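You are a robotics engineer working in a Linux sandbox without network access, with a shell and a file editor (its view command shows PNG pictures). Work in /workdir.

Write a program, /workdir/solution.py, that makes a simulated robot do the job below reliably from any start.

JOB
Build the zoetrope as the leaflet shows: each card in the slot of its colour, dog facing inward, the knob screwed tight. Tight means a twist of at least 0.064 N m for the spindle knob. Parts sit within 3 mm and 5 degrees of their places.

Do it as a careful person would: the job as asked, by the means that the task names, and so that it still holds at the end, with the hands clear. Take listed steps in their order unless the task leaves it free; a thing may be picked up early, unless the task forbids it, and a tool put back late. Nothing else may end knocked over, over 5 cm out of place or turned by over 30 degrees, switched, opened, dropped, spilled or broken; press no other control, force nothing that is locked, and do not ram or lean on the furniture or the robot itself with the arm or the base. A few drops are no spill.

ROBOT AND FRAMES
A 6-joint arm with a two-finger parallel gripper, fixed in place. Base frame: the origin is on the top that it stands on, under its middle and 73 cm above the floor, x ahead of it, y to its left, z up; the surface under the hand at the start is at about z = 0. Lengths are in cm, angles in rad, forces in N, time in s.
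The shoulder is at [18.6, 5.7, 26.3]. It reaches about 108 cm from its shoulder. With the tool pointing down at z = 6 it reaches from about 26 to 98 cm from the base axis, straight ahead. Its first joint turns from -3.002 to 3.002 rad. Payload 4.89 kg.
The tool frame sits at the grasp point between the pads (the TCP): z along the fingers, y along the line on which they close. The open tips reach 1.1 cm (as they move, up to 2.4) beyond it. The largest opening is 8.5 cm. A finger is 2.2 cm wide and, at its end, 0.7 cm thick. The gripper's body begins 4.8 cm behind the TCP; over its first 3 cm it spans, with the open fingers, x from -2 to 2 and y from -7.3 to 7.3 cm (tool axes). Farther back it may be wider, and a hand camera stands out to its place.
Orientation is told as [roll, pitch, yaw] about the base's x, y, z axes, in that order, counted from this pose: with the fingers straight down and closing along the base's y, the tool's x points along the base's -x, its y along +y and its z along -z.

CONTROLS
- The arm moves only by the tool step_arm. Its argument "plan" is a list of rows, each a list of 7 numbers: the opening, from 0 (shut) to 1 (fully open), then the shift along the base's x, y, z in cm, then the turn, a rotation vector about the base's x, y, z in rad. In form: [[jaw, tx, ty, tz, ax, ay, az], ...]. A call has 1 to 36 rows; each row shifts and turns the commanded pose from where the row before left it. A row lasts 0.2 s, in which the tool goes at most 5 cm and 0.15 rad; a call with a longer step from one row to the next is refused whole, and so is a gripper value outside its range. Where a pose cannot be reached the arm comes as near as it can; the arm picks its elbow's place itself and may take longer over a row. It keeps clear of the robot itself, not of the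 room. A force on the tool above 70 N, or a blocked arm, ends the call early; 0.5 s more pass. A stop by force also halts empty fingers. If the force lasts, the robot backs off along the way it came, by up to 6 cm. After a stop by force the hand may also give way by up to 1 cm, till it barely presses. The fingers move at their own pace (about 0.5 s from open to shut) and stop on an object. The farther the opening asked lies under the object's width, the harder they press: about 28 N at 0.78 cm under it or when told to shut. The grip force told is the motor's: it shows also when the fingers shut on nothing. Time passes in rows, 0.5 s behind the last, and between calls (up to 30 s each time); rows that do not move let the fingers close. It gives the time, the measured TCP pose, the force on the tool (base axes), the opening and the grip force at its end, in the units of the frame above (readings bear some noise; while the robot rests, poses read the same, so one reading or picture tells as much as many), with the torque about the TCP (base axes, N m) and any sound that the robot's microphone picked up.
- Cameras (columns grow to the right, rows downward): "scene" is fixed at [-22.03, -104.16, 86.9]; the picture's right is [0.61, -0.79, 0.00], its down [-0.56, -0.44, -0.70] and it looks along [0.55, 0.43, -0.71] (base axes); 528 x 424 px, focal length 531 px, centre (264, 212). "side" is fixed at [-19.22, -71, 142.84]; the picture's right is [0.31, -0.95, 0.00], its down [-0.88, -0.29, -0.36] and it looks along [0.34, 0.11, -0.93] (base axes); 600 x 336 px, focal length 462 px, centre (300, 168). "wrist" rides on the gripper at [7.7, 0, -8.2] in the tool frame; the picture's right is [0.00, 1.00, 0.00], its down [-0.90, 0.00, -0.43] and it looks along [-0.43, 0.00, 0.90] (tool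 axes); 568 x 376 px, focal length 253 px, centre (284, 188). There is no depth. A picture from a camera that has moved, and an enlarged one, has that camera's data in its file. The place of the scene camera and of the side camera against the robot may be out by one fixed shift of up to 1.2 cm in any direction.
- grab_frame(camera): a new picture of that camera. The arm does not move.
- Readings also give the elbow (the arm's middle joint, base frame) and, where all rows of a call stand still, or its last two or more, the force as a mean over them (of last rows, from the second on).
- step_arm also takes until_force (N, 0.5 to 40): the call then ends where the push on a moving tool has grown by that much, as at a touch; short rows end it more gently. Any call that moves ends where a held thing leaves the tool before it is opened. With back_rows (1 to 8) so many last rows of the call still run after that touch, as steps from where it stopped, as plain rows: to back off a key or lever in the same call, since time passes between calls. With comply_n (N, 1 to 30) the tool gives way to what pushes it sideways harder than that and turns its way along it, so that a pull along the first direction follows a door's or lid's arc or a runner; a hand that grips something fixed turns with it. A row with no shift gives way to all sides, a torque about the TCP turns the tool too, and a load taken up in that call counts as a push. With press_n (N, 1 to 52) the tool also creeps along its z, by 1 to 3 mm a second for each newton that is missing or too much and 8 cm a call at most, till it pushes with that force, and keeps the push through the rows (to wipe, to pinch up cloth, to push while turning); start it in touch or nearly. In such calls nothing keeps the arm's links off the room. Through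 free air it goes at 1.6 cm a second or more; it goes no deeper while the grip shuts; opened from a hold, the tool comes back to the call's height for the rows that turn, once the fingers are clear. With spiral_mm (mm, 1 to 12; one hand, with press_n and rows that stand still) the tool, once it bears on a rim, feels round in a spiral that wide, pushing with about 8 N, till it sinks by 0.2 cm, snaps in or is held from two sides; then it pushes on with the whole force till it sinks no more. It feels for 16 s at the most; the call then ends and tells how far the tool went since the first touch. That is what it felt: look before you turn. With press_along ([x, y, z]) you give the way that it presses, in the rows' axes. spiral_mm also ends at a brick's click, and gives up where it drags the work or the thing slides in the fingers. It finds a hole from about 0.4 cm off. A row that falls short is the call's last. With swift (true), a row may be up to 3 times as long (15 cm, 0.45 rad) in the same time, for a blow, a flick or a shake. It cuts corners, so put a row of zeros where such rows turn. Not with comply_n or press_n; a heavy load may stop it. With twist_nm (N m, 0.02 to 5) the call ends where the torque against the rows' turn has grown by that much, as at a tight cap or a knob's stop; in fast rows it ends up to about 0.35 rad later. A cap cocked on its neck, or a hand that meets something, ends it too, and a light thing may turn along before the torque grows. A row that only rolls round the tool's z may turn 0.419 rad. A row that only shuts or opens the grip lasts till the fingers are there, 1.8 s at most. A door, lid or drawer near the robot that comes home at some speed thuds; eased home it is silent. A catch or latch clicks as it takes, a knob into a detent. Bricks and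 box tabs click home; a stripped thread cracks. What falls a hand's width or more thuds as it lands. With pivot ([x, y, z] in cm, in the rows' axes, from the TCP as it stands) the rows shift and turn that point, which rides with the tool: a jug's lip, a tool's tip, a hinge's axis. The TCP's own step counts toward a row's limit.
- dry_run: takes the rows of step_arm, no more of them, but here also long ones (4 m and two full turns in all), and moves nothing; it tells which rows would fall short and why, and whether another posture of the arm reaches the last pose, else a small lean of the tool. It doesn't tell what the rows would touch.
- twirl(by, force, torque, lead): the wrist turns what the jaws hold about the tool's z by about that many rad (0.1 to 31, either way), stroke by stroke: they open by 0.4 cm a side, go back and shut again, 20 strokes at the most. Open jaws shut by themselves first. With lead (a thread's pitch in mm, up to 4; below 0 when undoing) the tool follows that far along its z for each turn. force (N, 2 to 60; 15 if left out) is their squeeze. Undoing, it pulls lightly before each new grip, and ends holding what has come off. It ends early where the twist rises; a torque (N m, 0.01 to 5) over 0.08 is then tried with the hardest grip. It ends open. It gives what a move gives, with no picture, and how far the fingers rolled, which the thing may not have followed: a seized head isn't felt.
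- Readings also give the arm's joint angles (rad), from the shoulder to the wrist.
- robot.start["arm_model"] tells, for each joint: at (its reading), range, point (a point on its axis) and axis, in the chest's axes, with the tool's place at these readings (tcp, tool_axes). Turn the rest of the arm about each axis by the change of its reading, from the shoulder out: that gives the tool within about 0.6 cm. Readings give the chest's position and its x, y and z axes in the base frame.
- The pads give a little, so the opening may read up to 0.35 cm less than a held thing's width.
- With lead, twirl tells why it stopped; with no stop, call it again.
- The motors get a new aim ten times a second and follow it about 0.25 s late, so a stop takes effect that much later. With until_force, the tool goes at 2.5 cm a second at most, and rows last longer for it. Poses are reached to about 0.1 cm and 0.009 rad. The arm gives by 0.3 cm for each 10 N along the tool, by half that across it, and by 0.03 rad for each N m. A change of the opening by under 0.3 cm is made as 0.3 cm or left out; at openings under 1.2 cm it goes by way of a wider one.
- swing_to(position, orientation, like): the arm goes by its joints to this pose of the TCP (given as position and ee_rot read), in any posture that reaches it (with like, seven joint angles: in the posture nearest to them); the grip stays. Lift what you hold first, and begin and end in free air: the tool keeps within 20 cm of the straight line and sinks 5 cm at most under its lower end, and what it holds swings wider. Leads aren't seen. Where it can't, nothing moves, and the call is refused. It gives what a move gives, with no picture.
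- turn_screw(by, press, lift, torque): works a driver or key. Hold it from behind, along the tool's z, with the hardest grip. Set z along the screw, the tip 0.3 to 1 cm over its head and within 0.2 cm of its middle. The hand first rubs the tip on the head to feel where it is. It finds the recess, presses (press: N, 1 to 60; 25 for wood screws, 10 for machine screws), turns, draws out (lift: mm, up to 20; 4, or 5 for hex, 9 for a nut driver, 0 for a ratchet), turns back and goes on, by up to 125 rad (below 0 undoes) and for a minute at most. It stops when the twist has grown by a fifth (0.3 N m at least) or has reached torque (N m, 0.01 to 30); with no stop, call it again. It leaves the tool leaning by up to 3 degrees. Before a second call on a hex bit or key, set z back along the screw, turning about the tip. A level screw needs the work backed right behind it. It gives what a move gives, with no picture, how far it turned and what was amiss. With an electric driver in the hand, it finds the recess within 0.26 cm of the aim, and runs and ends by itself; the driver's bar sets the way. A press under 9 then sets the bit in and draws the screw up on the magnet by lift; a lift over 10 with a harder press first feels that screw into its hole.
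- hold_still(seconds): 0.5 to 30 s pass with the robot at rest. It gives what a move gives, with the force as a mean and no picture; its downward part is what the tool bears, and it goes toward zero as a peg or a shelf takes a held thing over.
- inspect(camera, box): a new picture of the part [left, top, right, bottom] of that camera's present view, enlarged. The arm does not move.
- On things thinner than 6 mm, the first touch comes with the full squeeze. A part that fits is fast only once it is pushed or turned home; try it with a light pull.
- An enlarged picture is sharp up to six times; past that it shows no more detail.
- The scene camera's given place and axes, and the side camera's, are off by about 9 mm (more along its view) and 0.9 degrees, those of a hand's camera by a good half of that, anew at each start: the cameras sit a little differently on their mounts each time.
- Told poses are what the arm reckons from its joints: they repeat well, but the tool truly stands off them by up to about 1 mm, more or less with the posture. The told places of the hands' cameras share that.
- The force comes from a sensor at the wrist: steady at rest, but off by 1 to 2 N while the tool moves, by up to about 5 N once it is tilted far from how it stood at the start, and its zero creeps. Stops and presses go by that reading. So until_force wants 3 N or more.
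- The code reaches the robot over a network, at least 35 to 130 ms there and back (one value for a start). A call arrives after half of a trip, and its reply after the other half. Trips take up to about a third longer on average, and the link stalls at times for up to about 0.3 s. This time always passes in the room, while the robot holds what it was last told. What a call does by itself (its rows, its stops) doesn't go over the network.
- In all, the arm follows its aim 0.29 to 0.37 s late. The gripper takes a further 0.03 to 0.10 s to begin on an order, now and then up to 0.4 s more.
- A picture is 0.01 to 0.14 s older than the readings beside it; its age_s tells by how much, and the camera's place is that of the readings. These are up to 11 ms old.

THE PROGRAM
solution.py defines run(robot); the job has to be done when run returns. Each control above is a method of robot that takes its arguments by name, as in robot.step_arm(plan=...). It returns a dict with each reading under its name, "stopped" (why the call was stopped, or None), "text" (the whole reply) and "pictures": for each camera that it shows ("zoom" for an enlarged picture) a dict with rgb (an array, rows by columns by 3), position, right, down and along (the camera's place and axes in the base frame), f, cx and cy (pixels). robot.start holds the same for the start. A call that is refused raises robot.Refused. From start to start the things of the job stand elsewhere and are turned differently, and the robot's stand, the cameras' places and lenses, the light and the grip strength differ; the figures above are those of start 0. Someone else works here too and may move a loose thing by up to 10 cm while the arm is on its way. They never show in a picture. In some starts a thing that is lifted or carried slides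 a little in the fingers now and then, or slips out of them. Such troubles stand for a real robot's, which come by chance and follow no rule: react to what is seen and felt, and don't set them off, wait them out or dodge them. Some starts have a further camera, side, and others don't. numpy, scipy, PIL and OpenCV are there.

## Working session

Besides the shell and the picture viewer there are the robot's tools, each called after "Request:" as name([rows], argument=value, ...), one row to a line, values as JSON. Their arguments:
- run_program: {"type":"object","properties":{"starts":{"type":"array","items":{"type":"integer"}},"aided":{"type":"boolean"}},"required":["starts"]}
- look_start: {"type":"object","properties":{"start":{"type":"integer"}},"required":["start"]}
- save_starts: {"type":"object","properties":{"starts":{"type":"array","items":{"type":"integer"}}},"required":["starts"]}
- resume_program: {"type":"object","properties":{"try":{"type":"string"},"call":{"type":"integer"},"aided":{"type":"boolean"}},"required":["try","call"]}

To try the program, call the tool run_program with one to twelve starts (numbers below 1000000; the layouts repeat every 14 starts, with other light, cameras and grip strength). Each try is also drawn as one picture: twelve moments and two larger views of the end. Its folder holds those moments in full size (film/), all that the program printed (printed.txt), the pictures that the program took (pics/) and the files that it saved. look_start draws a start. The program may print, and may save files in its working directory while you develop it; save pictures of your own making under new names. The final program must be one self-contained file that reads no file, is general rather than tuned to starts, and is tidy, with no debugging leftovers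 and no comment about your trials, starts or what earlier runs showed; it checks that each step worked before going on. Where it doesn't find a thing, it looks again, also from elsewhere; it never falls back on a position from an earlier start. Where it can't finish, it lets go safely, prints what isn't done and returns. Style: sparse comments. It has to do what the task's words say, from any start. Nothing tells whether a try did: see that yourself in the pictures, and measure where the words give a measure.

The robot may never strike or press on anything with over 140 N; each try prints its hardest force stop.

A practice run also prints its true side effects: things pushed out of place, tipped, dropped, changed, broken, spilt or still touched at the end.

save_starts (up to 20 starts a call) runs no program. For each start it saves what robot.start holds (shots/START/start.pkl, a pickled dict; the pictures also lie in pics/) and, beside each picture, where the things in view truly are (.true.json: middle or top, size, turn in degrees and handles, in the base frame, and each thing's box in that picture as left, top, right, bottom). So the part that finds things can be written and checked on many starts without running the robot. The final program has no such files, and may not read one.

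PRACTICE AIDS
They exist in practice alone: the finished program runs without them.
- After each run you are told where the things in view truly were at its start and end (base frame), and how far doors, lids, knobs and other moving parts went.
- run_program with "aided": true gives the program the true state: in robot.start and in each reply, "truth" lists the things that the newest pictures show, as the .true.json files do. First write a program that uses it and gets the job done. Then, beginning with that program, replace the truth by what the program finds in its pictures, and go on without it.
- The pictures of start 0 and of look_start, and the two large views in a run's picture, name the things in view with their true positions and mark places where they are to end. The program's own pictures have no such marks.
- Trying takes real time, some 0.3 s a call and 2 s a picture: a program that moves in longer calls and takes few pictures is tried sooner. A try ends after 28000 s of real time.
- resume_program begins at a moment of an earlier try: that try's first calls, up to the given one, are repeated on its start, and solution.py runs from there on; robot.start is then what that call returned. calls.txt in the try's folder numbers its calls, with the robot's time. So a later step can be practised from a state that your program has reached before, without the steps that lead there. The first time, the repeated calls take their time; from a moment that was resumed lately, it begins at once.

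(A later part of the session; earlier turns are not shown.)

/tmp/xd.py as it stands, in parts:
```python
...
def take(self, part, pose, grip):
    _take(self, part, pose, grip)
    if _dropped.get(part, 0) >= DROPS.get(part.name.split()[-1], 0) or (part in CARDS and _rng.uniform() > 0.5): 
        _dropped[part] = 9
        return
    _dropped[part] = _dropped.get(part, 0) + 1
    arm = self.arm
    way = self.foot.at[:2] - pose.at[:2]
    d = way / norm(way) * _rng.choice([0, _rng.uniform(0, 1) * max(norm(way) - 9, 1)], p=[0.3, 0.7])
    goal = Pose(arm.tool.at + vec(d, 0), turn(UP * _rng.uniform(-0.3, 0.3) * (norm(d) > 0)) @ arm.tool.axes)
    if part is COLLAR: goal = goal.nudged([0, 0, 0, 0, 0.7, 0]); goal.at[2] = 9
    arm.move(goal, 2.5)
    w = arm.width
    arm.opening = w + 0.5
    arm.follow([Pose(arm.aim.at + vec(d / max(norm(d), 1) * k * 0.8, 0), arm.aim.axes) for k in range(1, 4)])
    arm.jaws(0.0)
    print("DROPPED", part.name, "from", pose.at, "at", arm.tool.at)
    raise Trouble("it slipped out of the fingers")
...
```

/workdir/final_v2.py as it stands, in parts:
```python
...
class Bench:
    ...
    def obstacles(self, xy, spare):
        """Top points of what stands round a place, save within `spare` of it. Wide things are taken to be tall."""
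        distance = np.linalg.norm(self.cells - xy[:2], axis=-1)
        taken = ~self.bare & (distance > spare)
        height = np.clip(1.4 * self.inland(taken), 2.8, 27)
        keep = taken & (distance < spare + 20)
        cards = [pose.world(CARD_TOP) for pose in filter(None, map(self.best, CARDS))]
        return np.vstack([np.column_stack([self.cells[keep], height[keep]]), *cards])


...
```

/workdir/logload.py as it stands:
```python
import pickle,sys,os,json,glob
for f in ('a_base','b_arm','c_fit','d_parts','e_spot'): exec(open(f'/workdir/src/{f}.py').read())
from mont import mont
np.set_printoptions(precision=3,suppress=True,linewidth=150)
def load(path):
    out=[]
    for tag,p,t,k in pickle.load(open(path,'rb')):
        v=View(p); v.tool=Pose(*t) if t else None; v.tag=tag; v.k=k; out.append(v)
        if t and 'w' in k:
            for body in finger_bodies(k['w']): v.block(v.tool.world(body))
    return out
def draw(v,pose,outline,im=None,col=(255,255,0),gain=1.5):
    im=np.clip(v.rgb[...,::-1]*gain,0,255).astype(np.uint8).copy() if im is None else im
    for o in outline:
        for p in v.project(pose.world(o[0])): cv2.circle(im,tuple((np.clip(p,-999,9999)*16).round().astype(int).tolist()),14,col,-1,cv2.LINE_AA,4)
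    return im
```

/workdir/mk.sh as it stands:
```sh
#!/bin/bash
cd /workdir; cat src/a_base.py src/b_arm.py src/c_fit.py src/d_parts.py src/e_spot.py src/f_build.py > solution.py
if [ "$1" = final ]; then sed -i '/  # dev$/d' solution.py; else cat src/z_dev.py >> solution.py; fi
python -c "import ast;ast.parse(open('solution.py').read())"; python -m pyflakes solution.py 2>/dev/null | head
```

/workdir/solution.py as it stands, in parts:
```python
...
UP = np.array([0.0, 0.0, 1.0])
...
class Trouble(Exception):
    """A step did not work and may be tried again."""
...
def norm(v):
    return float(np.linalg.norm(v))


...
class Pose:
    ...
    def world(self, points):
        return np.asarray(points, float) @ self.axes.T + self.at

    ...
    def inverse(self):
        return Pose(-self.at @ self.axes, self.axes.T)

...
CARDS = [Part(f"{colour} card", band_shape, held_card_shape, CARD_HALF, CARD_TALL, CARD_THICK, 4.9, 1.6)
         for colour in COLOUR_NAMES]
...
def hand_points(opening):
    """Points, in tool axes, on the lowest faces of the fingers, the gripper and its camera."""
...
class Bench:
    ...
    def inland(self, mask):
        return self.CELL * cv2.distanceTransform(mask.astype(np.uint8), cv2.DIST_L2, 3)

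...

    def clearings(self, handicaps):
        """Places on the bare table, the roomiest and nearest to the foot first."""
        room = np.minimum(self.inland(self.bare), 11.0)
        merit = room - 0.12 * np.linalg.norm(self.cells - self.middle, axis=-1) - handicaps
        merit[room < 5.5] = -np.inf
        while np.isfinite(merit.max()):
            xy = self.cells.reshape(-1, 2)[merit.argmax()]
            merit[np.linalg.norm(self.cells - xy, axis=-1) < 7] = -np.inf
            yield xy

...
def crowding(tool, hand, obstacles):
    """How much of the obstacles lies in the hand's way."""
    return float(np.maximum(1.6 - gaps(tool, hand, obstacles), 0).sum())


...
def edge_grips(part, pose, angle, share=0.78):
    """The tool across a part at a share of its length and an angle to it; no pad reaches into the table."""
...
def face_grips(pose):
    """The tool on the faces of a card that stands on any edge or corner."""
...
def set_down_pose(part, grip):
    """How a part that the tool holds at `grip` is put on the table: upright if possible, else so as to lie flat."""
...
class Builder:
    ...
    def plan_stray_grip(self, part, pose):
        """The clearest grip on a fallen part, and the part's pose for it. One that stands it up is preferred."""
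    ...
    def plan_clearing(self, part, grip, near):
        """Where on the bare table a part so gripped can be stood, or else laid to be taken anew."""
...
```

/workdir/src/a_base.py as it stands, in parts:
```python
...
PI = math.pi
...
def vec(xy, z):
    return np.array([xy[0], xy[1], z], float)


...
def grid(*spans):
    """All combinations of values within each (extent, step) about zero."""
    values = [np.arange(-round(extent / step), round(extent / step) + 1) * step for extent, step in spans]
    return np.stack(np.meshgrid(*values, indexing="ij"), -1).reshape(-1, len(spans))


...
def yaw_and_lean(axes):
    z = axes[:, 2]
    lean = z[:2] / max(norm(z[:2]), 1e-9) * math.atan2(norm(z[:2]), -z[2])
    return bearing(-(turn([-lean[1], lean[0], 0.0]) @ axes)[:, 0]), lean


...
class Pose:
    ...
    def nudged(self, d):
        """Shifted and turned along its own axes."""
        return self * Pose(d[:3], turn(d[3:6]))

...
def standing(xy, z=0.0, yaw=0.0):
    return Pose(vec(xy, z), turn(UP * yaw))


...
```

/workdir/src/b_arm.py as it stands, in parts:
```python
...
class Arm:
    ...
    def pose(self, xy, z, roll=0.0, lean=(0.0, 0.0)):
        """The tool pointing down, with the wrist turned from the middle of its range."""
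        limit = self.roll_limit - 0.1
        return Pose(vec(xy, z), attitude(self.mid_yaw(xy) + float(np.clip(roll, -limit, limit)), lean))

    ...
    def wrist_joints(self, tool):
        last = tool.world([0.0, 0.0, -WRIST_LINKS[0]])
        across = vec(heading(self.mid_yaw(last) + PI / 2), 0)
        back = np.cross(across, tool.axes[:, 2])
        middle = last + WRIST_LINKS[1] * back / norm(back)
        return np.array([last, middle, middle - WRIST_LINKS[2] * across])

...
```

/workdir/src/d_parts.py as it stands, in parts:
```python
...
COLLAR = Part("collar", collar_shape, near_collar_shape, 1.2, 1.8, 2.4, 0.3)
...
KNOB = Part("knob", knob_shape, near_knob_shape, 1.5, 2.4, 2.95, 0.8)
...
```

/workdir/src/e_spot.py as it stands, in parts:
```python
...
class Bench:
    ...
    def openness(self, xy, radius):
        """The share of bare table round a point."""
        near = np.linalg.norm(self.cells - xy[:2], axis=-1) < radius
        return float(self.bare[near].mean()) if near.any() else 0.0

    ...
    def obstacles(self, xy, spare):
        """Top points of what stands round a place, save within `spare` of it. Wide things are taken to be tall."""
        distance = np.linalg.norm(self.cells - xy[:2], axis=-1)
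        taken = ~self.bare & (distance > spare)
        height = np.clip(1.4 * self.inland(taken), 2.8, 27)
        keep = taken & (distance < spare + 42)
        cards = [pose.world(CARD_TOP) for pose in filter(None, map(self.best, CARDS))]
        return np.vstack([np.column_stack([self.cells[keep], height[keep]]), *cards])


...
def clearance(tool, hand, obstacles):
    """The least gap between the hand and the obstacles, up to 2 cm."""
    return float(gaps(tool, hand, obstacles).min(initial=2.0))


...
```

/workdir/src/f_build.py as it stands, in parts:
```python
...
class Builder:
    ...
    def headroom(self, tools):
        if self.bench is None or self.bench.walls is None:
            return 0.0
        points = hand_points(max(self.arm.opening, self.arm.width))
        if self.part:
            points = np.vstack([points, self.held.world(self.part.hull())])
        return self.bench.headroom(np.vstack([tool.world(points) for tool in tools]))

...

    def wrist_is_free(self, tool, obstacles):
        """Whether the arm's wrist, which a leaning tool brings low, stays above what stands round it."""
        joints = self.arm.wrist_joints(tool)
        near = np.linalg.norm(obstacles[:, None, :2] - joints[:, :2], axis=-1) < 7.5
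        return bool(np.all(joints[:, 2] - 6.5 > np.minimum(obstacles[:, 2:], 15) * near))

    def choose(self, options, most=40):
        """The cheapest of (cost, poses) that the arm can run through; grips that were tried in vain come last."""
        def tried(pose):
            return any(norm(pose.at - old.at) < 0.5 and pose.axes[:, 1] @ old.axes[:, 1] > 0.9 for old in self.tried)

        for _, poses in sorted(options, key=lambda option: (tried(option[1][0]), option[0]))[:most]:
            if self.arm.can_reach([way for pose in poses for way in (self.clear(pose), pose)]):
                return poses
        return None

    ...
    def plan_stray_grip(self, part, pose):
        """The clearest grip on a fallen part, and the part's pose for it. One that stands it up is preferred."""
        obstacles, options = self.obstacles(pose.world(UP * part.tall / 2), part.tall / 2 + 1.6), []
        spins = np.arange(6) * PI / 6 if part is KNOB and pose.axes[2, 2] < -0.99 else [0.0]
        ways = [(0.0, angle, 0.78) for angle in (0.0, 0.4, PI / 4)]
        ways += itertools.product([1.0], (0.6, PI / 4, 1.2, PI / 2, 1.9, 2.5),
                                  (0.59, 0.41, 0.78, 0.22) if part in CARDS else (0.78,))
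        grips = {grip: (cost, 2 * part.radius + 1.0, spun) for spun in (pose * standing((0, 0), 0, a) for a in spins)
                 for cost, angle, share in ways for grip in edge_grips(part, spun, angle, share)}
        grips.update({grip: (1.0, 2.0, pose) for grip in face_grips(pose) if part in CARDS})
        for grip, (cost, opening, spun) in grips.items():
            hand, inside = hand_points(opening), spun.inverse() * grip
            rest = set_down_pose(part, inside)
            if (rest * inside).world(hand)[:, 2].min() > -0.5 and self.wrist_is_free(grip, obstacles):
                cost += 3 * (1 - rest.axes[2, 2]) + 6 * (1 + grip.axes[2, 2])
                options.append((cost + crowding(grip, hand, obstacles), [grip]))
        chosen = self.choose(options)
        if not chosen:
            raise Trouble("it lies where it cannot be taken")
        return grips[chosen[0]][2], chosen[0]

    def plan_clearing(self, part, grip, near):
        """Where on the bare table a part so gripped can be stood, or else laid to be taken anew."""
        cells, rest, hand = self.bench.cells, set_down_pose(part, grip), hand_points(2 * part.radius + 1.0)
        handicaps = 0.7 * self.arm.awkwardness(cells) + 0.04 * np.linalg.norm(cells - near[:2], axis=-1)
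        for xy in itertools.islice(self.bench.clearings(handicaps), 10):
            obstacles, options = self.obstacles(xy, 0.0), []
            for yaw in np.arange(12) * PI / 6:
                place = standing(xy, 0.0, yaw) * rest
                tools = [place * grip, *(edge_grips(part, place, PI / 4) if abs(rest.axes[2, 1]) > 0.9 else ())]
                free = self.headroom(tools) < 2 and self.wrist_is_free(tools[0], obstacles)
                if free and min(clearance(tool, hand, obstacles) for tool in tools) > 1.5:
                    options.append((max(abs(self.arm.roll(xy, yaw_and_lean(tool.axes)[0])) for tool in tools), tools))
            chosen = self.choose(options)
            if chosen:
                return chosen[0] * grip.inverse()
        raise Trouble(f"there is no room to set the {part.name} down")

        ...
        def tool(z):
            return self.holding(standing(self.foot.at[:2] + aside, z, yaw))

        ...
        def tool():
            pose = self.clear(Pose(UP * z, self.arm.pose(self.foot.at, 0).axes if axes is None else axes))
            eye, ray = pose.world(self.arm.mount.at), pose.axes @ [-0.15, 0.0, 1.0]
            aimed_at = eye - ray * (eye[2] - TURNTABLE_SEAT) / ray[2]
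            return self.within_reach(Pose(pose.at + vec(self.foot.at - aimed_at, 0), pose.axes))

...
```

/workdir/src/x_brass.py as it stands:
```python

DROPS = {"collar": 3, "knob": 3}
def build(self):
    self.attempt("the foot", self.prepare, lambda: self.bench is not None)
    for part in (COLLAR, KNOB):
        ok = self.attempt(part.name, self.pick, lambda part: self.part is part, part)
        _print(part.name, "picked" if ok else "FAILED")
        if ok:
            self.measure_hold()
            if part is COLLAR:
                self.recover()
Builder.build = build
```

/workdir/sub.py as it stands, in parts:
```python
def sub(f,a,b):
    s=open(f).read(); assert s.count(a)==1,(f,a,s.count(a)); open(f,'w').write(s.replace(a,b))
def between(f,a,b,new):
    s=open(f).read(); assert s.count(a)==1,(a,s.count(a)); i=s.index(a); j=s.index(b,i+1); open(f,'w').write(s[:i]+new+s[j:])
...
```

```bash
cd /workdir; grep -c leant runs/055_*/dev.txt; grep -E "DROPPED|NOTE|fallen|Trouble|edge grip|clearing|guarded|Traceback|lifted|lower|!" runs/055_start19/dev.txt | cut -c1-150 | head -48
```

```text
runs/055_start15/dev.txt:0
runs/055_start17/dev.txt:0
runs/055_start18/dev.txt:1
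runs/055_start19/dev.txt:21
[76 84s]    lifted 2.35 33.3
[79 89s] DROPPED collar from [ 31.01 -62.68   0.  ] at [ 29.47 -61.8    8.97]
[79 89s] Trouble with collar: it slipped out of the fingers
[86 96s]    NOTE after collar | bearing collar [23.7, -58.8, 1.1] 90
[101 111s]    fallen (array([ 23.65, -58.74,   1.19]), array([0.  , 1.  , 0.01]))
[102 111s]    edge grip [ 23.88 -60.19   2.6 ] [-0.11  0.69 -0.71] [0.   1.41 2.37]
[105 111s]    clearing [ 47.18 -28.98  -0.  ] [-0.  0.  1.] (-1.5707963267948966, array([-0.  , -0.79]))
[112 128s]    lifted 2.23 34.0
[113 130s]    ! ['out of reach, approached as far as the arm can: row 5 (row 5: joint 3 '] [23.87, -60.08, 10.72] F [3.8, -0.9, -0.8] w 2.23
[114 131s]    ! ['heard: thud'] [23.85, -60.08, 10.71] F [3.3, -0.6, -0.4] w 2.76
[115 133s] DROPPED collar from [ 23.51 -57.85   1.18] at [ 23.86 -60.08  10.71]
[115 133s] Trouble with collar: it slipped out of the fingers
[121 140s]    NOTE after collar | bearing collar [26.8, -59.8, 1.1] 90
[136 155s]    fallen (array([ 26.74, -59.85,   1.14]), array([ 0.  ,  1.  , -0.01]))
[137 155s]    edge grip [ 27.   -59.4    2.53] [-0.01 -0.01 -1.  ] [0.   1.39 1.4 ]
[138 155s]    clearing [ 46.4  -29.43   1.2 ] [0. 1. 0.] (-2.6179938779914944, array([0., 0.]))
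[150 178s]    lifted 2.21 33.6
[159 198s]    ! ['stopped in row 17: the force on the tool changed by as much as was ask'] [47.61, -28.76, 2.62] F [0.2, 0.2, 0.8] w 2.21
[159 198s]      lower 0.6 False 1.15 [0.2 0.2 0.8]
[174 213s]    fallen (array([ 47.22, -28.99,   1.17]), array([ 0.  ,  1.  , -0.01]))
[175 213s]    edge grip [ 46.77 -29.25   2.52] [ 0.01  0.01 -1.  ] [0.   1.37 1.4 ]
[176 213s]    clearing [ 50.93 -18.36   1.2 ] [0. 1. 0.] (-2.0943951023931953, array([ 0., -0.]))
[188 233s]    lifted 2.21 33.4
[197 253s]    ! ['stopped in row 16: the force on the tool changed by as much as was ask'] [51.62, -17.16, 2.6] F [0.0, 0.3, 1.1] w 2.21
[197 253s]      lower 0.6 False 1.2 [0.  0.3 1.1]
[212 268s]    fallen (array([ 51.42, -17.54,   1.18]), array([0.  , 1.  , 0.01]))
[213 268s]    edge grip [ 50.68 -18.8    2.61] [ 0.35  0.61 -0.71] [-0.    1.42  2.37]
[214 268s]    clearing [ 46.58 -30.18   0.  ] [ 0. -0.  1.] (-0.5235987755982996, array([-0.68,  0.39]))
[226 289s]    lifted 2.21 33.6
[227 293s]    ! ['the wrist leant on something, up to 33 N', 'stopped in row 18: the arm was blocked; the commanded pose is now the '] [48.27, -28.95,
[227 293s] Trouble with collar: the arm did not get to [ 47.8 -30.9  15. ] (stopped in row 18: the arm was blocked; the commanded pose is now the meas
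[229 295s]    ! ['the wrist leant on something, up to 23 N'] [48.04, -28.76, 15.2] F [1.3, 0.5, 1.0] w 2.21
[230 296s]    ! ['the wrist leant on something, up to 36 N', 'stopped in row 2: the arm was blocked; the commanded pose is now the m'] [48.11, -28.64,
[231 298s]    ! ['the wrist leant on something, up to 7 N', 'heard: thud'] [48.1, -28.64, 15.21] F [1.2, 0.7, 1.5] w 3.55
[232 299s]    ! ['the wrist leant on something, up to 80 N', 'hardest press of base, trunk or arm so far: 77 N', 'stopped in row 3: the arm was blocke
[234 300s]    ! ['the wrist leant on something, up to 20 N', 'hardest press of base, trunk or arm so far: 77 N', 'stopped in row 2: the arm was blocke
[234 300s] Trouble with collar: the arm did not get to [ 47.4 -28.   22. ] (stopped in row 2: the arm was blocked; the commanded pose is now the measu
[236 302s]    ! ['the wrist leant on something, up to 6 N', 'hardest press of base, trunk or arm so far: 77 N'] [47.43, -27.53, 21.92] F [0.5, 0.5, 0.
[239 306s]    ! ['hardest press of base, trunk or arm so far: 77 N'] [49.48, -25.05, 21.94] F [0.2, 0.2, 0.1] w 8.52
[243 308s]    ! ['hardest press of base, trunk or arm so far: 77 N'] [49.47, -25.05, 21.93] F [-0.1, 0.2, 0.5] w 8.52
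[247 310s]    ! ['hardest press of base, trunk or arm so far: 77 N'] [49.41, -25.12, 22.0] F [0.4, 0.1, 0.0] w 8.52
[249 310s]    fallen (array([ 53.85, -21.25,   1.14]), array([0.  , 1.  , 0.01]))
[250 310s]    edge grip [ 53.08 -22.49   2.61] [ 0.36  0.59 -0.72] [0.   1.45 2.37]
[251 310s]    clearing [ 47.18 -30.78  -0.  ] [0. 0. 1.] (-0.5235987755982996, array([-0.68,  0.39]))
[252 313s]    ! ['hardest press of base, trunk or arm so far: 77 N'] [53.05, -22.56, 13.72] F [1.5, -1.4, -0.8] w 3.64
[253 316s]    ! ['hardest press of base, trunk or arm so far: 77 N'] [53.06, -22.47, 8.59] F [1.2, -1.3, -0.2] w 3.64
[254 317s]    ! ['hardest press of base, trunk or arm so far: 77 N'] [53.07, -22.43, 5.06] F [0.8, -1.4, 0.2] w 3.64
[255 318s]    ! ['hardest press of base, trunk or arm so far: 77 N'] [53.01, -22.54, 5.06] F [1.0, -1.0, -0.2] w 3.64
```

```bash
cd /workdir; grep -B6 -A3 leant runs/055_start18/dev.txt | cut -c1-220; cat > /tmp/ed.py <<'E'
from sub import *
sub(E,'''(distance < spare + 42)''','''(distance < spare + 20)''')
between(F,'''    def wrist_is_free(''','''    def choose(self''','''    def wrist_is_free(self, tool):
        """Whether the arm's wrist, which a leaning tool brings low, stays above what may stand round it."""
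        def least_height(joint):
            if self.bench.headroom(vec(joint, 1.0) + grid((7, 1), (7, 1), (0, 1))):
                return 24.5
            return 6.5 + (self.top if self.bench.openness(joint, 7.5) < 0.97 else 0.0)

        return all(joint[2] > least_height(joint) for joint in self.arm.wrist_joints(tool))

''')
sub(F,'''self.wrist_is_free(grip, obstacles)''','''self.wrist_is_free(grip)''')
sub(F,'''self.wrist_is_free(tools[0], obstacles)''','''all(map(self.wrist_is_free, tools))''')
sub(F,'''        spins = np.arange(6) * PI / 6 if part is KNOB and pose.axes[2, 2] < -0.99 else [0.0]
''','''        alike = [pose, pose.nudged([0, 0, part.tall, 0, PI, 0])] if part is COLLAR else [pose]
        if part is KNOB and pose.axes[2, 2] < -0.99:
            alike = [pose * standing((0, 0), 0, a * PI / 6) for a in range(6)]
''')
sub(F,'''for spun in (pose * standing((0, 0), 0, a) for a in spins)
''','''for spun in alike
''')
E
PYTHONPATH=.:$PYTHONPATH python /tmp/ed.py; sed -n '/def wrist_is_free/,/def choose/p;/def plan_stray_grip/,/# The spindle/p' src/f_build.py; cat sub.py
```

```text
[64 68s]    located collar [ 72.01 -11.26   0.  ] 0
[65 68s]    grip (array([ 72.01, -11.26,   2.66]), 1.14, array([0., 0.]))
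[68 74s]      fit collar_shape [ 71.92 -11.21   0.  ] q=0.99
[68 74s]      fit knob_shape [ 71.88 -11.65   0.  ] q=0.31
[68 74s]  > take collar [ 71.92 -11.21   0.  ] [ 71.92 -11.21   2.66]
[78 88s]    lifted 2.42 43.7
[79 91s]    ! ['the wrist leant on something, up to 4 N'] [71.53, -11.27, 8.99] F [-1.2, -0.9, -0.3] w 2.42
[81 94s] DROPPED collar from [ 71.92 -11.21   0.  ] at [ 70.45 -11.53   8.98]
[81 94s] Trouble with collar: it slipped out of the fingers
[88 102s]    NOTE after collar | bearing collar [67.2, -13.0, 1.1] 90
    def wrist_is_free(self, tool):
        """Whether the arm's wrist, which a leaning tool brings low, stays above what may stand round it."""
        def least_height(joint):
            if self.bench.headroom(vec(joint, 1.0) + grid((7, 1), (7, 1), (0, 1))):
                return 24.5
            return 6.5 + (self.top if self.bench.openness(joint, 7.5) < 0.97 else 0.0)

        return all(joint[2] > least_height(joint) for joint in self.arm.wrist_joints(tool))

    def choose(self, options, most=40):
    def plan_stray_grip(self, part, pose):
        """The clearest grip on a fallen part, and the part's pose for it. One that stands it up is preferred."""
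        obstacles, options = self.obstacles(pose.world(UP * part.tall / 2), part.tall / 2 + 1.6), []
        alike = [pose, pose.nudged([0, 0, part.tall, 0, PI, 0])] if part is COLLAR else [pose]
        if part is KNOB and pose.axes[2, 2] < -0.99:
            alike = [pose * standing((0, 0), 0, a * PI / 6) for a in range(6)]
        ways = [(0.0, angle, 0.78) for angle in (0.0, 0.4, PI / 4)]
        ways += itertools.product([1.0], (0.6, PI / 4, 1.2, PI / 2, 1.9, 2.5),
                                  (0.59, 0.41, 0.78, 0.22) if part in CARDS else (0.78,))
        grips = {grip: (cost, 2 * part.radius + 1.0, spun) for spun in alike
                 for cost, angle, share in ways for grip in edge_grips(part, spun, angle, share)}
        grips.update({grip: (1.0, 2.0, pose) for grip in face_grips(pose) if part in CARDS})
        for grip, (cost, opening, spun) in grips.items():
            hand, inside = hand_points(opening), spun.inverse() * grip
            rest = set_down_pose(part, inside)
            if (rest * inside).world(hand)[:, 2].min() > -0.5 and self.wrist_is_free(grip):
                cost += 3 * (1 - rest.axes[2, 2]) + 6 * (1 + grip.axes[2, 2])
                options.append((cost + crowding(grip, hand, obstacles), [grip]))
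        chosen = self.choose(options)
        if not chosen:
            raise Trouble("it lies where it cannot be taken")
        return grips[chosen[0]][2], chosen[0]

    def plan_clearing(self, part, grip, near):
        """Where on the bare table a part so gripped can be stood, or else laid to be taken anew."""
        cells, rest, hand = self.bench.cells, set_down_pose(part, grip), hand_points(2 * part.radius + 1.0)
        handicaps = 0.7 * self.arm.awkwardness(cells) + 0.04 * np.linalg.norm(cells - near[:2], axis=-1)
        for xy in itertools.islice(self.bench.clearings(handicaps), 10):
            obstacles, options = self.obstacles(xy, 0.0), []
            for yaw in np.arange(12) * PI / 6:
                place = standing(xy, 0.0, yaw) * rest
                tools = [place * grip, *(edge_grips(part, place, PI / 4) if abs(rest.axes[2, 1]) > 0.9 else ())]
                free = self.headroom(tools) < 2 and all(map(self.wrist_is_free, tools))
                if free and min(clearance(tool, hand, obstacles) for tool in tools) > 1.5:
                    options.append((max(abs(self.arm.roll(xy, yaw_and_lean(tool.axes)[0])) for tool in tools), tools))
            chosen = self.choose(options)
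            if chosen:
                return chosen[0] * grip.inverse()
        raise Trouble(f"there is no room to set the {part.name} down")

    # The spindle
def sub(f,a,b):
    s=open(f).read(); assert s.count(a)==1,(f,a,s.count(a)); open(f,'w').write(s.replace(a,b))
def between(f,a,b,new):
    s=open(f).read(); assert s.count(a)==1,(a,s.count(a)); i=s.index(a); j=s.index(b,i+1); open(f,'w').write(s[:i]+new+s[j:])
A='src/a_base.py';B='src/b_arm.py';C='src/c_fit.py';D='src/d_parts.py';E='src/e_spot.py';F='src/f_build.py';Z='src/z_dev.py'
```

```bash
cd /workdir; cat > /tmp/ed.py <<'E'
from sub import *
between(F,'''    def plan_stray_grip(''','''    def plan_clearing(''','''    def plan_stray_grip(self, part, pose):
        """The clearest grip on a fallen part, and the part's pose for it. One that stands it up is preferred."""
        obstacles, options = self.obstacles(pose.world(UP * part.tall / 2), part.tall / 2 + 1.6), []
        alike = [pose, pose.nudged([0, 0, part.tall, 0, PI, 0])] if part is COLLAR else [pose]
        if part is KNOB and pose.axes[2, 2] < -0.99:
            alike = [pose * standing((0, 0), 0, a * PI / 6) for a in range(6)]
        ways = [(0.0, angle, 0.78) for angle in (0.0, 0.4, PI / 4)]
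        ways += itertools.product([1.0], (0.6, PI / 4, 1.2, PI / 2, 1.9, 2.5),
                                  (0.59, 0.41, 0.78, 0.22) if part in CARDS else (0.78,))
        grips = {grip: (cost, 2 * part.radius + 1.0, frame) for frame in alike
                 for cost, angle, share in ways for grip in edge_grips(part, frame, angle, share)}
        grips.update({grip: (1.0, 2.0, pose) for grip in face_grips(pose) if part in CARDS})
        for grip, (cost, opening, frame) in grips.items():
            hand, inside = hand_points(opening), frame.inverse() * grip
            rest = set_down_pose(part, inside)
            if (rest * inside).world(hand)[:, 2].min() > -0.5:
                cost += 3 * (1 - rest.axes[2, 2]) + 6 * (1 + grip.axes[2, 2]) + 8 * (not self.wrist_is_free(grip))
                options.append((cost + crowding(grip, hand, obstacles), [grip]))
        chosen = self.choose(options)
        if not chosen:
            raise Trouble("it lies where it cannot be taken")
        return grips[chosen[0]][2], chosen[0]

''')
E
PYTHONPATH=.:$PYTHONPATH python /tmp/ed.py; ./mk.sh; cat /tmp/xd.py src/x_brass.py >> solution.py; sed -i 's/DROPS = {"collar": 3, "knob": 3}/DROPS = {"collar": 1, "knob": 2}/' solution.py; sed -i 's/if part is COLLAR: goal = goal.nudged/if True: goal = goal.nudged/; s/goal.at\[2\] = 9/goal.at[2] = 10/' solution.py; grep -n "if True" solution.py
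```

```text
2018:    if True: goal = goal.nudged([0, 0, 0, 0, 0.7, 0]); goal.at[2] = 10
```

Request:
run_program(starts=[19,20,21,22], aided=true)

```text
start 19: the program ran to its end; ended at 688 s after 471 calls; force stops 0; side effects: zoe knob is still touched; picture: runs/056_start19/film.png
truly, at the start (base frame, cm): zoetrope foot middle [16.0, -54.8, 4.1], turned -55.0 degrees; picture card middle [29.3, -42.8, 5.5], turned -93.0 degrees; picture card middle [29.9, -70.2, 5.5], turned -93.0 degrees; picture card middle [34.7, -35.1, 5.5], turned -93.0 degrees; picture card middle [34.5, -78.4, 5.5], turned -93.0 degrees; picture card middle [29.7, -34.8, 5.5], turned -93.0 degrees; picture card middle [34.8, -70.4, 5.5], turned -93.0 degrees; picture card middle [29.5, -78.2, 5.5], turned -93.0 degrees; picture card middle [34.3, -43.1, 5.5], turned -93.0 degrees; slotted turntable middle [14.7, -96.6, 1.4], turned -53.0 degrees; rim ring middle [31.8, -17.6, 0.7], turned -143.0 degrees; bearing collar middle [31.0, -62.7, 0.9], turned 107.0 degrees; nylon washer middle [21.4, -72.4, 2.3], turned 93.0 degrees; nylon washer middle [21.7, -78.0, 2.3], turned 93.0 degrees; spindle knob middle [31.7, -53.6, 1.2], turned -14.0 degrees; peg block middle [21.5, -75.2, 1.3], turned -87.0 degrees
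truly, at the end (base frame, cm): zoetrope foot middle [16.0, -54.8, 4.1], turned -55.0 degrees; picture card middle [29.3, -42.8, 5.5], turned -93.0 degrees; picture card middle [29.9, -70.2, 5.5], turned -93.0 degrees; picture card middle [34.7, -35.1, 5.5], turned -93.0 degrees; picture card middle [34.5, -78.4, 5.5], turned -93.0 degrees; picture card middle [29.7, -34.8, 5.5], turned -93.0 degrees; picture card middle [34.8, -70.4, 5.5], turned -93.0 degrees; picture card middle [29.5, -78.2, 5.5], turned -93.0 degrees; picture card middle [34.3, -43.1, 5.5], turned -93.0 degrees; slotted turntable middle [14.7, -96.6, 1.4], turned -53.0 degrees; rim ring middle [31.8, -17.6, 0.7], turned -143.0 degrees; bearing collar middle [46.6, -30.3, 0.9], turned 128.0 degrees; nylon washer middle [21.4, -72.4, 2.3], turned 93.0 degrees; nylon washer middle [21.7, -78.0, 2.3], turned 93.0 degrees; spindle knob middle [51.4, -18.3, 13.8], turned 27.0 degrees; card rack middle [32.0, -38.9, 1.5], turned -93.0 degrees
collar picked
knob picked

start 20: the program ran to its end; ended at 359 s after 273 calls; force stops 0; side effects: zoe knob is still touched; picture: runs/056_start20/film.png
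truly, at the start (base frame, cm): zoetrope foot middle [31.0, -61.9, 4.1], turned -16.0 degrees; picture card middle [25.0, -40.2, 5.5], turned -106.0 degrees; picture card middle [34.4, -76.5, 5.5], turned -94.0 degrees; picture card middle [32.1, -34.0, 5.5], turned -106.0 degrees; picture card middle [38.9, -84.8, 5.5], turned -94.0 degrees; picture card middle [27.3, -32.6, 5.5], turned -106.0 degrees; picture card middle [39.4, -76.8, 5.5], turned -94.0 degrees; picture card middle [33.9, -84.5, 5.5], turned -94.0 degrees; picture card middle [29.8, -41.6, 5.5], turned -106.0 degrees; slotted turntable middle [16.8, -96.1, 1.4], turned 114.0 degrees; rim ring middle [45.2, -24.9, 0.7], turned -87.0 degrees; bearing collar middle [16.1, -57.8, 0.9], turned -48.0 degrees; nylon washer middle [15.8, -73.8, 2.3], turned 96.0 degrees; nylon washer middle [16.4, -79.4, 2.3], turned 96.0 degrees; spindle knob middle [11.1, -50.8, 1.2], turned 149.0 degrees; card rack middle [28.5, -37.1, 1.5], turned -106.0 degrees
truly, at the end (base frame, cm): zoetrope foot middle [31.0, -61.9, 4.1], turned -16.0 degrees; picture card middle [25.0, -40.2, 5.5], turned -106.0 degrees; picture card middle [34.4, -76.5, 5.5], turned -94.0 degrees; picture card middle [32.1, -34.0, 5.5], turned -106.0 degrees; picture card middle [38.9, -84.8, 5.5], turned -94.0 degrees; picture card middle [27.3, -32.6, 5.5], turned -106.0 degrees; picture card middle [39.4, -76.8, 5.5], turned -94.0 degrees; picture card middle [33.9, -84.5, 5.5], turned -94.0 degrees; picture card middle [29.8, -41.6, 5.5], turned -106.0 degrees; slotted turntable middle [16.8, -96.1, 1.4], turned 114.0 degrees; rim ring middle [45.2, -24.9, 0.7], turned -87.0 degrees; bearing collar middle [16.2, -55.9, 0.9], turned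 -53.0 degrees; nylon washer middle [15.8, -73.8, 2.3], turned 96.0 degrees; nylon washer middle [16.4, -79.4, 2.3], turned 96.0 degrees; spindle knob middle [12.9, -43.0, 13.7], turned 158.0 degrees; card rack middle [28.5, -37.1, 1.5], turned -106.0 degrees
collar picked
knob picked

start 21: the program ran to its end; ended at 814 s after 581 calls; force stops 0; side effects: none; picture: runs/056_start21/film.png
truly, at the start (base frame, cm): zoetrope foot middle [57.0, -30.3, 4.1], turned 54.0 degrees; picture card middle [54.7, -13.7, 5.5], turned -46.0 degrees; picture card middle [76.4, -33.3, 5.5], turned -43.0 degrees; picture card middle [52.7, -4.5, 5.5], turned -46.0 degrees; picture card middle [85.6, -35.1, 5.5], turned -43.0 degrees; picture card middle [49.2, -8.0, 5.5], turned -46.0 degrees; picture card middle [79.8, -29.6, 5.5], turned -43.0 degrees; picture card middle [82.2, -38.7, 5.5], turned -43.0 degrees; picture card middle [58.3, -10.2, 5.5], turned -46.0 degrees; slotted turntable middle [92.6, -53.9, 1.4], turned -22.0 degrees; rim ring middle [43.9, 16.7, 0.7], turned 167.0 degrees; bearing collar middle [47.7, -15.3, 0.9], turned -8.0 degrees; nylon washer middle [64.9, -39.7, 2.3], turned 116.0 degrees; nylon washer middle [67.4, -44.7, 2.3], turned 116.0 degrees; spindle knob middle [32.6, -14.2, 1.2], turned 13.0 degrees
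truly, at the end (base frame, cm): 
collar picked
knob FAILED

start 22: the program ran to its end; ended at 347 s after 297 calls; force stops 0; side effects: zoe knob is still touched; picture: runs/056_start22/film.png
truly, at the start (base frame, cm): zoetrope foot middle [11.7, -62.2, 4.1], turned -109.0 degrees; picture card middle [29.5, -45.3, 5.5], turned -92.0 degrees; picture card middle [32.4, -73.0, 5.5], turned -122.0 degrees; picture card middle [34.8, -37.5, 5.5], turned -92.0 degrees; picture card middle [32.5, -82.4, 5.5], turned -122.0 degrees; picture card middle [29.8, -37.3, 5.5], turned -92.0 degrees; picture card middle [36.7, -75.6, 5.5], turned -122.0 degrees; picture card middle [28.2, -79.8, 5.5], turned -122.0 degrees; picture card middle [34.5, -45.5, 5.5], turned -92.0 degrees; slotted turntable middle [22.8, -99.3, 1.4], turned -124.0 degrees; rim ring middle [36.5, -19.6, 0.7], turned 9.0 degrees; bearing collar middle [3.9, -41.8, 0.9], turned 28.0 degrees; nylon washer middle [11.8, -77.7, 2.3], turned 85.0 degrees; nylon washer middle [11.3, -83.3, 2.3], turned 85.0 degrees; spindle knob middle [23.6, -61.1, 1.2], turned 88.0 degrees; leaflet middle [52.8, -54.9, 13.3], turned -94.0 degrees
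truly, at the end (base frame, cm): 
collar picked
knob picked
```

```bash
cd /workdir; grep -c leant runs/056_*/dev.txt; grep -E "DROPPED|NOTE|fallen|Trouble|edge grip|clearing|guarded|Traceback|located|search" runs/056_start21/dev.txt | awk '/DROPPED knob/{f=1} f' | cut -c1-150 | head -30
```

```text
runs/056_start19/dev.txt:3
runs/056_start20/dev.txt:0
runs/056_start21/dev.txt:0
runs/056_start22/dev.txt:0
[317 450s] DROPPED knob from [ 32.6 -14.2   0. ] at [ 39.87 -18.91   9.99]
[317 450s] Trouble with knob: it slipped out of the fingers
[327 460s]    located knob [ 38.84 -22.03   0.  ] 0
[339 474s]    fallen (array([ 38.89, -22.08,   1.24]), array([ 0.,  0., -1.]))
[340 474s]    edge grip [ 38.89 -21.29   2.67] [ 0.  -0.6 -0.8] [ 0.   -0.8  -0.24]
[340 474s] Trouble with knob: there is no room to set the knob down
[343 480s]  > search knob
[360 506s]    located knob [ 40.82 -35.71   0.  ] 0
[372 520s]    fallen None
[380 532s]    located knob [ 38.81 -21.97   0.  ] 0
[392 547s]    fallen (array([ 38.9 , -22.09,   1.2 ]), array([ 0.,  0., -1.]))
[393 547s]    edge grip [ 38.9  -21.29   2.67] [ 0.  -0.6 -0.8] [ 0.   -0.8  -0.27]
[393 547s] Trouble with knob: there is no room to set the knob down
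[396 552s]  > search knob
[413 579s]    located knob [ 38.87 -22.04   0.  ] 0
[425 593s]    fallen (array([ 38.88, -22.09,   1.24]), array([ 0.,  0., -1.]))
[426 593s]    edge grip [ 38.88 -21.29   2.67] [ 0.  -0.6 -0.8] [ 0.   -0.8  -0.23]
[426 593s] Trouble with knob: there is no room to set the knob down
[429 599s]  > search knob
[446 626s]    located knob [ 38.8  -21.99   0.  ] 0
[458 640s]    fallen (array([ 38.88, -22.13,   1.23]), array([ 0.,  0., -1.]))
[459 640s]    edge grip [ 38.88 -21.33   2.67] [ 0.  -0.6 -0.8] [ 0.   -0.8  -0.25]
[459 640s] Trouble with knob: there is no room to set the knob down
[462 646s]  > search knob
[479 673s]    located knob [ 38.81 -21.98   0.  ] 0
[491 687s]    fallen (array([ 38.89, -22.1 ,   1.25]), array([ 0.,  0., -1.]))
[492 687s]    edge grip [ 38.89 -21.3    2.67] [ 0.  -0.6 -0.8] [ 0.   -0.8  -0.23]
[492 687s] Trouble with knob: there is no room to set the knob down
[495 693s]  > search knob
[512 720s]    located knob [ 38.82 -22.02   0.  ] 0
```

```bash
cd /workdir; grep -B4 -A1 leant runs/056_start19/dev.txt | cut -c1-200; cat > /tmp/ed.py <<'E'
from sub import *
sub(F,'''                free = self.headroom(tools) < 2 and all(map(self.wrist_is_free, tools))
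                if free and min(clearance(tool, hand, obstacles) for tool in tools) > 1.5:
                    options.append((max(abs(self.arm.roll(xy, yaw_and_lean(tool.axes)[0])) for tool in tools), tools))
''','''                free = self.headroom(tools) < 2 and self.wrist_is_free(tools[0])
                if free and min(clearance(tool, hand, obstacles) for tool in tools) > 1.5:
                    roll = max(abs(self.arm.roll(xy, yaw_and_lean(tool.axes)[0])) for tool in tools)
                    options.append((roll - 3 * all(map(self.wrist_is_free, tools)), tools))
''')
E
PYTHONPATH=.:$PYTHONPATH python /tmp/ed.py; cat res.py
```

```text
[346 475s]    edge grip [ 37.61 -60.47   2.7 ] [ 0.42 -0.36 -0.84] [-0.    1.37  1.47]
[347 475s]    clearing [ 54.83 -30.19   1.5 ] [-0.  1.  0.] (-2.6179938779914944, array([-0.29, -0.16]))
[349 483s]  > take knob [ 36.79 -59.77   1.01] [ 37.61 -60.47   2.7 ]
[359 498s]    lifted 2.92 34.2
[360 502s]    ! ['the wrist leant on something, up to 48 N', 'hardest press of base, trunk or arm so far: 46 N', 'stopped in row 17: the arm was blocked (hand on something outside); th'] [52.8, -32.0,
[360 502s] Trouble with knob: the arm did not get to [ 53.6 -30.9  15.4] (stopped in row 17: the arm was blocked (hand on something outside); the commanded pose is now the measured one)
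[361 503s]    ! ['the wrist leant on something, up to 15 N', 'hardest press of base, trunk or arm so far: 46 N'] [52.8, -32.0, 15.42] F [0.1, 0.6, 0.3] w 2.92
[362 507s]    ! ['the wrist leant on something, up to 12 N', 'hardest press of base, trunk or arm so far: 46 N'] [37.6, -60.49, 15.67] F [0.0, 1.0, -2.0] w 2.92
[363 512s]    ! ['hardest press of base, trunk or arm so far: 46 N'] [37.62, -60.48, 4.65] F [0.2, -0.1, -2.0] w 2.92
# usage: res.py run 'body'  -> solution.py = dev build + a harness that restores the calibration of that run and runs body with b = Builder
from logload import *
import subprocess,re
run,body=sys.argv[1:3]
V=load(f'runs/{run}/log.pkl'); v=[v for v in V if v.tag.startswith('overlook/survey')][0]
m=v.tool.inverse()*v.eye
foot=re.search(r'calibrated \[(.*?)\]',open(f'runs/{run}/dev.txt').read()).group(1).split()
subprocess.run('./mk.sh')
open('solution.py','a').write(f'''

def run(robot):
    robot = Spy(robot)
    robot.start = dict(robot.start); robot.start["pictures"] = {{"wrist": robot.grab_frame(camera="wrist")["pictures"]["wrist"], "scene": robot.grab_frame(camera="scene")["pictures"]["scene"]}}
    robot.start.setdefault("arm_model", {{"point": [[6.0, 0, 0]], "axis": [0, [0.9435, -0.3313, 0.0]], "tcp": [2.83, -49.46, 9.27], "range": [[-3.05433, 3.05433]]}})
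    b = Builder(robot); arm = b.arm
    arm.mount = Pose({m.at.tolist()}, np.array({m.axes.tolist()}))
    b.foot = standing(({foot[0]}, {foot[1]}))
    def wheel_on():
        b.top = 12.5; b.wheel = standing(b.foot.at, TURNTABLE_SEAT); b.refind_foot(); b.view_wheel()
    def survey():
        b.bench = Bench(b.foot.at); b.survey()
    def truth(name):
        b.arm.look()
        for t in STATE.get("last", []):
            if name in t["name"]: print("   NOTE", t["name"], t["centre"], t["yaw"], t["tilt"])
    try:
'''+''.join('        '+l+'\n' for l in body.split('\n'))+'''    except Exception:
        import traceback; print(traceback.format_exc()); _print("CRASH")
    finally:
        pickle.dump(LOG, open("log.pkl", "wb"))
''')
```

```bash
cd /workdir; cat > /tmp/ed.py <<'E'
from sub import *
between(E,'''    def clearings(self''','''        while np.isfinite''','''    def clearings(self, part, handicaps):
        """Places on the bare table, first those that are roomy, near the foot and away from walls."""
        room = np.minimum(self.inland(self.bare), part.tall + 3.5)
        walled = np.maximum(20 - self.inland(self.walls < 15), 0)
        merit = room - 0.12 * np.linalg.norm(self.cells - self.middle, axis=-1) - 0.4 * walled - handicaps
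        merit[room < part.tall / 4 + 3.5] = -np.inf
''')
sub(F,'''self.bench.clearings(handicaps)''','''self.bench.clearings(part, handicaps)''')
E
PYTHONPATH=.:$PYTHONPATH python /tmp/ed.py; ./mk.sh; cat /tmp/xd.py src/x_brass.py >> solution.py; sed -i 's/DROPS = {"collar": 3, "knob": 3}/DROPS = {"collar": 1, "knob": 2}/' solution.py; sed -i 's/if part is COLLAR: goal = goal.nudged/if True: goal = goal.nudged/; s/goal.at\[2\] = 9/goal.at[2] = 11/' solution.py
```

```text
(no output)
```

Request:
run_program(starts=[19,21,23,24], aided=true)

```text
start 19: the program ran to its end; ended at 512 s after 380 calls; force stops 0; side effects: zoe knob is still touched; picture: runs/057_start19/film.png
truly, at the start (base frame, cm): zoetrope foot middle [16.0, -54.8, 4.1], turned -55.0 degrees; picture card middle [29.3, -42.8, 5.5], turned -93.0 degrees; picture card middle [29.9, -70.2, 5.5], turned -93.0 degrees; picture card middle [34.7, -35.1, 5.5], turned -93.0 degrees; picture card middle [34.5, -78.4, 5.5], turned -93.0 degrees; picture card middle [29.7, -34.8, 5.5], turned -93.0 degrees; picture card middle [34.8, -70.4, 5.5], turned -93.0 degrees; picture card middle [29.5, -78.2, 5.5], turned -93.0 degrees; picture card middle [34.3, -43.1, 5.5], turned -93.0 degrees; slotted turntable middle [14.7, -96.6, 1.4], turned -53.0 degrees; rim ring middle [31.8, -17.6, 0.7], turned -143.0 degrees; bearing collar middle [31.0, -62.7, 0.9], turned 107.0 degrees; nylon washer middle [21.4, -72.4, 2.3], turned 93.0 degrees; nylon washer middle [21.7, -78.0, 2.3], turned 93.0 degrees; spindle knob middle [31.7, -53.6, 1.2], turned -14.0 degrees; peg block middle [21.5, -75.2, 1.3], turned -87.0 degrees
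truly, at the end (base frame, cm): zoetrope foot middle [16.0, -54.8, 4.1], turned -55.0 degrees; picture card middle [28.6, -42.7, 5.5], turned -95.0 degrees; picture card middle [29.9, -70.2, 5.5], turned -93.0 degrees; picture card middle [34.4, -35.2, 5.5], turned -95.0 degrees; picture card middle [34.5, -78.4, 5.5], turned -93.0 degrees; picture card middle [26.0, -34.8, 1.9], turned -95.0 degrees; picture card middle [34.8, -70.4, 5.5], turned -93.0 degrees; picture card middle [29.5, -78.2, 5.5], turned -93.0 degrees; picture card middle [33.7, -43.2, 5.5], turned -95.0 degrees; slotted turntable middle [14.7, -96.6, 1.4], turned -53.0 degrees; rim ring middle [31.8, -17.6, 0.7], turned -143.0 degrees; bearing collar middle [23.1, -63.9, 0.9], turned -98.0 degrees; nylon washer middle [21.4, -72.4, 2.3], turned 93.0 degrees; nylon washer middle [21.7, -78.0, 2.3], turned 93.0 degrees; spindle knob middle [11.9, -75.6, 13.7], turned -122.0 degrees; peg block middle [21.5, -75.2, 1.3], turned -87.0 degrees
collar picked
knob picked

start 21: the program ran to its end; ended at 857 s after 615 calls; force stops 0; side effects: none; picture: runs/057_start21/film.png
truly, at the start (base frame, cm): zoetrope foot middle [57.0, -30.3, 4.1], turned 54.0 degrees; picture card middle [54.7, -13.7, 5.5], turned -46.0 degrees; picture card middle [76.4, -33.3, 5.5], turned -43.0 degrees; picture card middle [52.7, -4.5, 5.5], turned -46.0 degrees; picture card middle [85.6, -35.1, 5.5], turned -43.0 degrees; picture card middle [49.2, -8.0, 5.5], turned -46.0 degrees; picture card middle [79.8, -29.6, 5.5], turned -43.0 degrees; picture card middle [82.2, -38.7, 5.5], turned -43.0 degrees; picture card middle [58.3, -10.2, 5.5], turned -46.0 degrees; slotted turntable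 middle [92.6, -53.9, 1.4], turned -22.0 degrees; rim ring middle [43.9, 16.7, 0.7], turned 167.0 degrees; bearing collar middle [47.7, -15.3, 0.9], turned -8.0 degrees; nylon washer middle [64.9, -39.7, 2.3], turned 116.0 degrees; nylon washer middle [67.4, -44.7, 2.3], turned 116.0 degrees; spindle knob middle [32.6, -14.2, 1.2], turned 13.0 degrees
truly, at the end (base frame, cm): 
collar picked
knob FAILED

start 23: the program ran to its end; ended at 740 s after 551 calls; force stops 0; side effects: none; picture: runs/057_start23/film.png
truly, at the start (base frame, cm): zoetrope foot middle [18.7, -50.2, 4.1], turned 157.0 degrees; picture card middle [24.3, -33.6, 5.5], turned -91.0 degrees; picture card middle [33.0, -65.3, 5.5], turned -92.0 degrees; picture card middle [29.4, -25.8, 5.5], turned -91.0 degrees; picture card middle [37.8, -73.4, 5.5], turned -92.0 degrees; picture card middle [24.4, -25.6, 5.5], turned -91.0 degrees; picture card middle [38.0, -65.4, 5.5], turned -92.0 degrees; picture card middle [32.8, -73.3, 5.5], turned -92.0 degrees; picture card middle [29.3, -33.8, 5.5], turned -91.0 degrees; slotted turntable middle [10.5, -91.0, 1.4], turned 47.0 degrees; rim ring middle [10.8, -29.1, 0.7], turned 3.0 degrees; bearing collar middle [21.5, -64.3, 0.9], turned 163.0 degrees; nylon washer middle [13.4, -62.7, 2.3], turned 95.0 degrees; nylon washer middle [13.9, -68.2, 2.3], turned 95.0 degrees; spindle knob middle [37.4, -24.8, 1.2], turned -60.0 degrees; peg block middle [13.6, -65.4, 1.3], turned -85.0 degrees
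truly, at the end (base frame, cm): 
collar picked
knob FAILED

start 24: the program ran to its end; ended at 854 s after 735 calls; force stops 0; side effects: zoe knob is still touched; picture: runs/057_start24/film.png
truly, at the start (base frame, cm): zoetrope foot middle [35.8, -44.2, 4.1], turned 175.0 degrees; picture card middle [29.5, -31.7, 5.5], turned -90.0 degrees; picture card middle [34.8, -62.1, 5.5], turned -120.0 degrees; picture card middle [34.5, -23.8, 5.5], turned -90.0 degrees; picture card middle [35.2, -71.5, 5.5], turned -120.0 degrees; picture card middle [29.5, -23.7, 5.5], turned -90.0 degrees; picture card middle [39.2, -64.6, 5.5], turned -120.0 degrees; picture card middle [30.9, -69.0, 5.5], turned -120.0 degrees; picture card middle [34.5, -31.8, 5.5], turned -90.0 degrees; slotted turntable middle [36.6, -88.9, 1.4], turned 113.0 degrees; rim ring middle [48.6, -16.9, 0.7], turned 87.0 degrees; bearing collar middle [23.2, -27.0, 0.9], turned 13.0 degrees; nylon washer middle [21.0, -62.8, 2.3], turned 92.0 degrees; nylon washer middle [21.2, -68.4, 2.3], turned 92.0 degrees; spindle knob middle [19.3, -47.2, 1.2], turned -45.0 degrees; card rack middle [32.0, -27.7, 1.5], turned -90.0 degrees
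truly, at the end (base frame, cm): zoetrope foot middle [35.8, -44.2, 4.1], turned 175.0 degrees; picture card middle [29.5, -31.7, 5.5], turned -90.0 degrees; picture card middle [34.8, -62.1, 5.5], turned -120.0 degrees; picture card middle [34.5, -23.8, 5.5], turned -90.0 degrees; picture card middle [35.2, -71.5, 5.5], turned -120.0 degrees; picture card middle [29.5, -23.7, 5.5], turned -90.0 degrees; picture card middle [39.2, -64.6, 5.5], turned -120.0 degrees; picture card middle [30.9, -69.0, 5.5], turned -120.0 degrees; picture card middle [34.5, -31.8, 5.5], turned -90.0 degrees; slotted turntable middle [36.6, -88.9, 1.4], turned 113.0 degrees; rim ring middle [48.6, -16.9, 0.7], turned 87.0 degrees; bearing collar middle [15.6, -25.3, 1.1], turned -41.0 degrees; nylon washer middle [21.0, -62.8, 2.3], turned 92.0 degrees; nylon washer middle [21.2, -68.4, 2.3], turned 92.0 degrees; spindle knob middle [29.2, -54.4, 13.7], turned 92.0 degrees; card rack middle [35.0, -66.8, 1.5], turned -120.0 degrees
collar FAILED
knob picked
```

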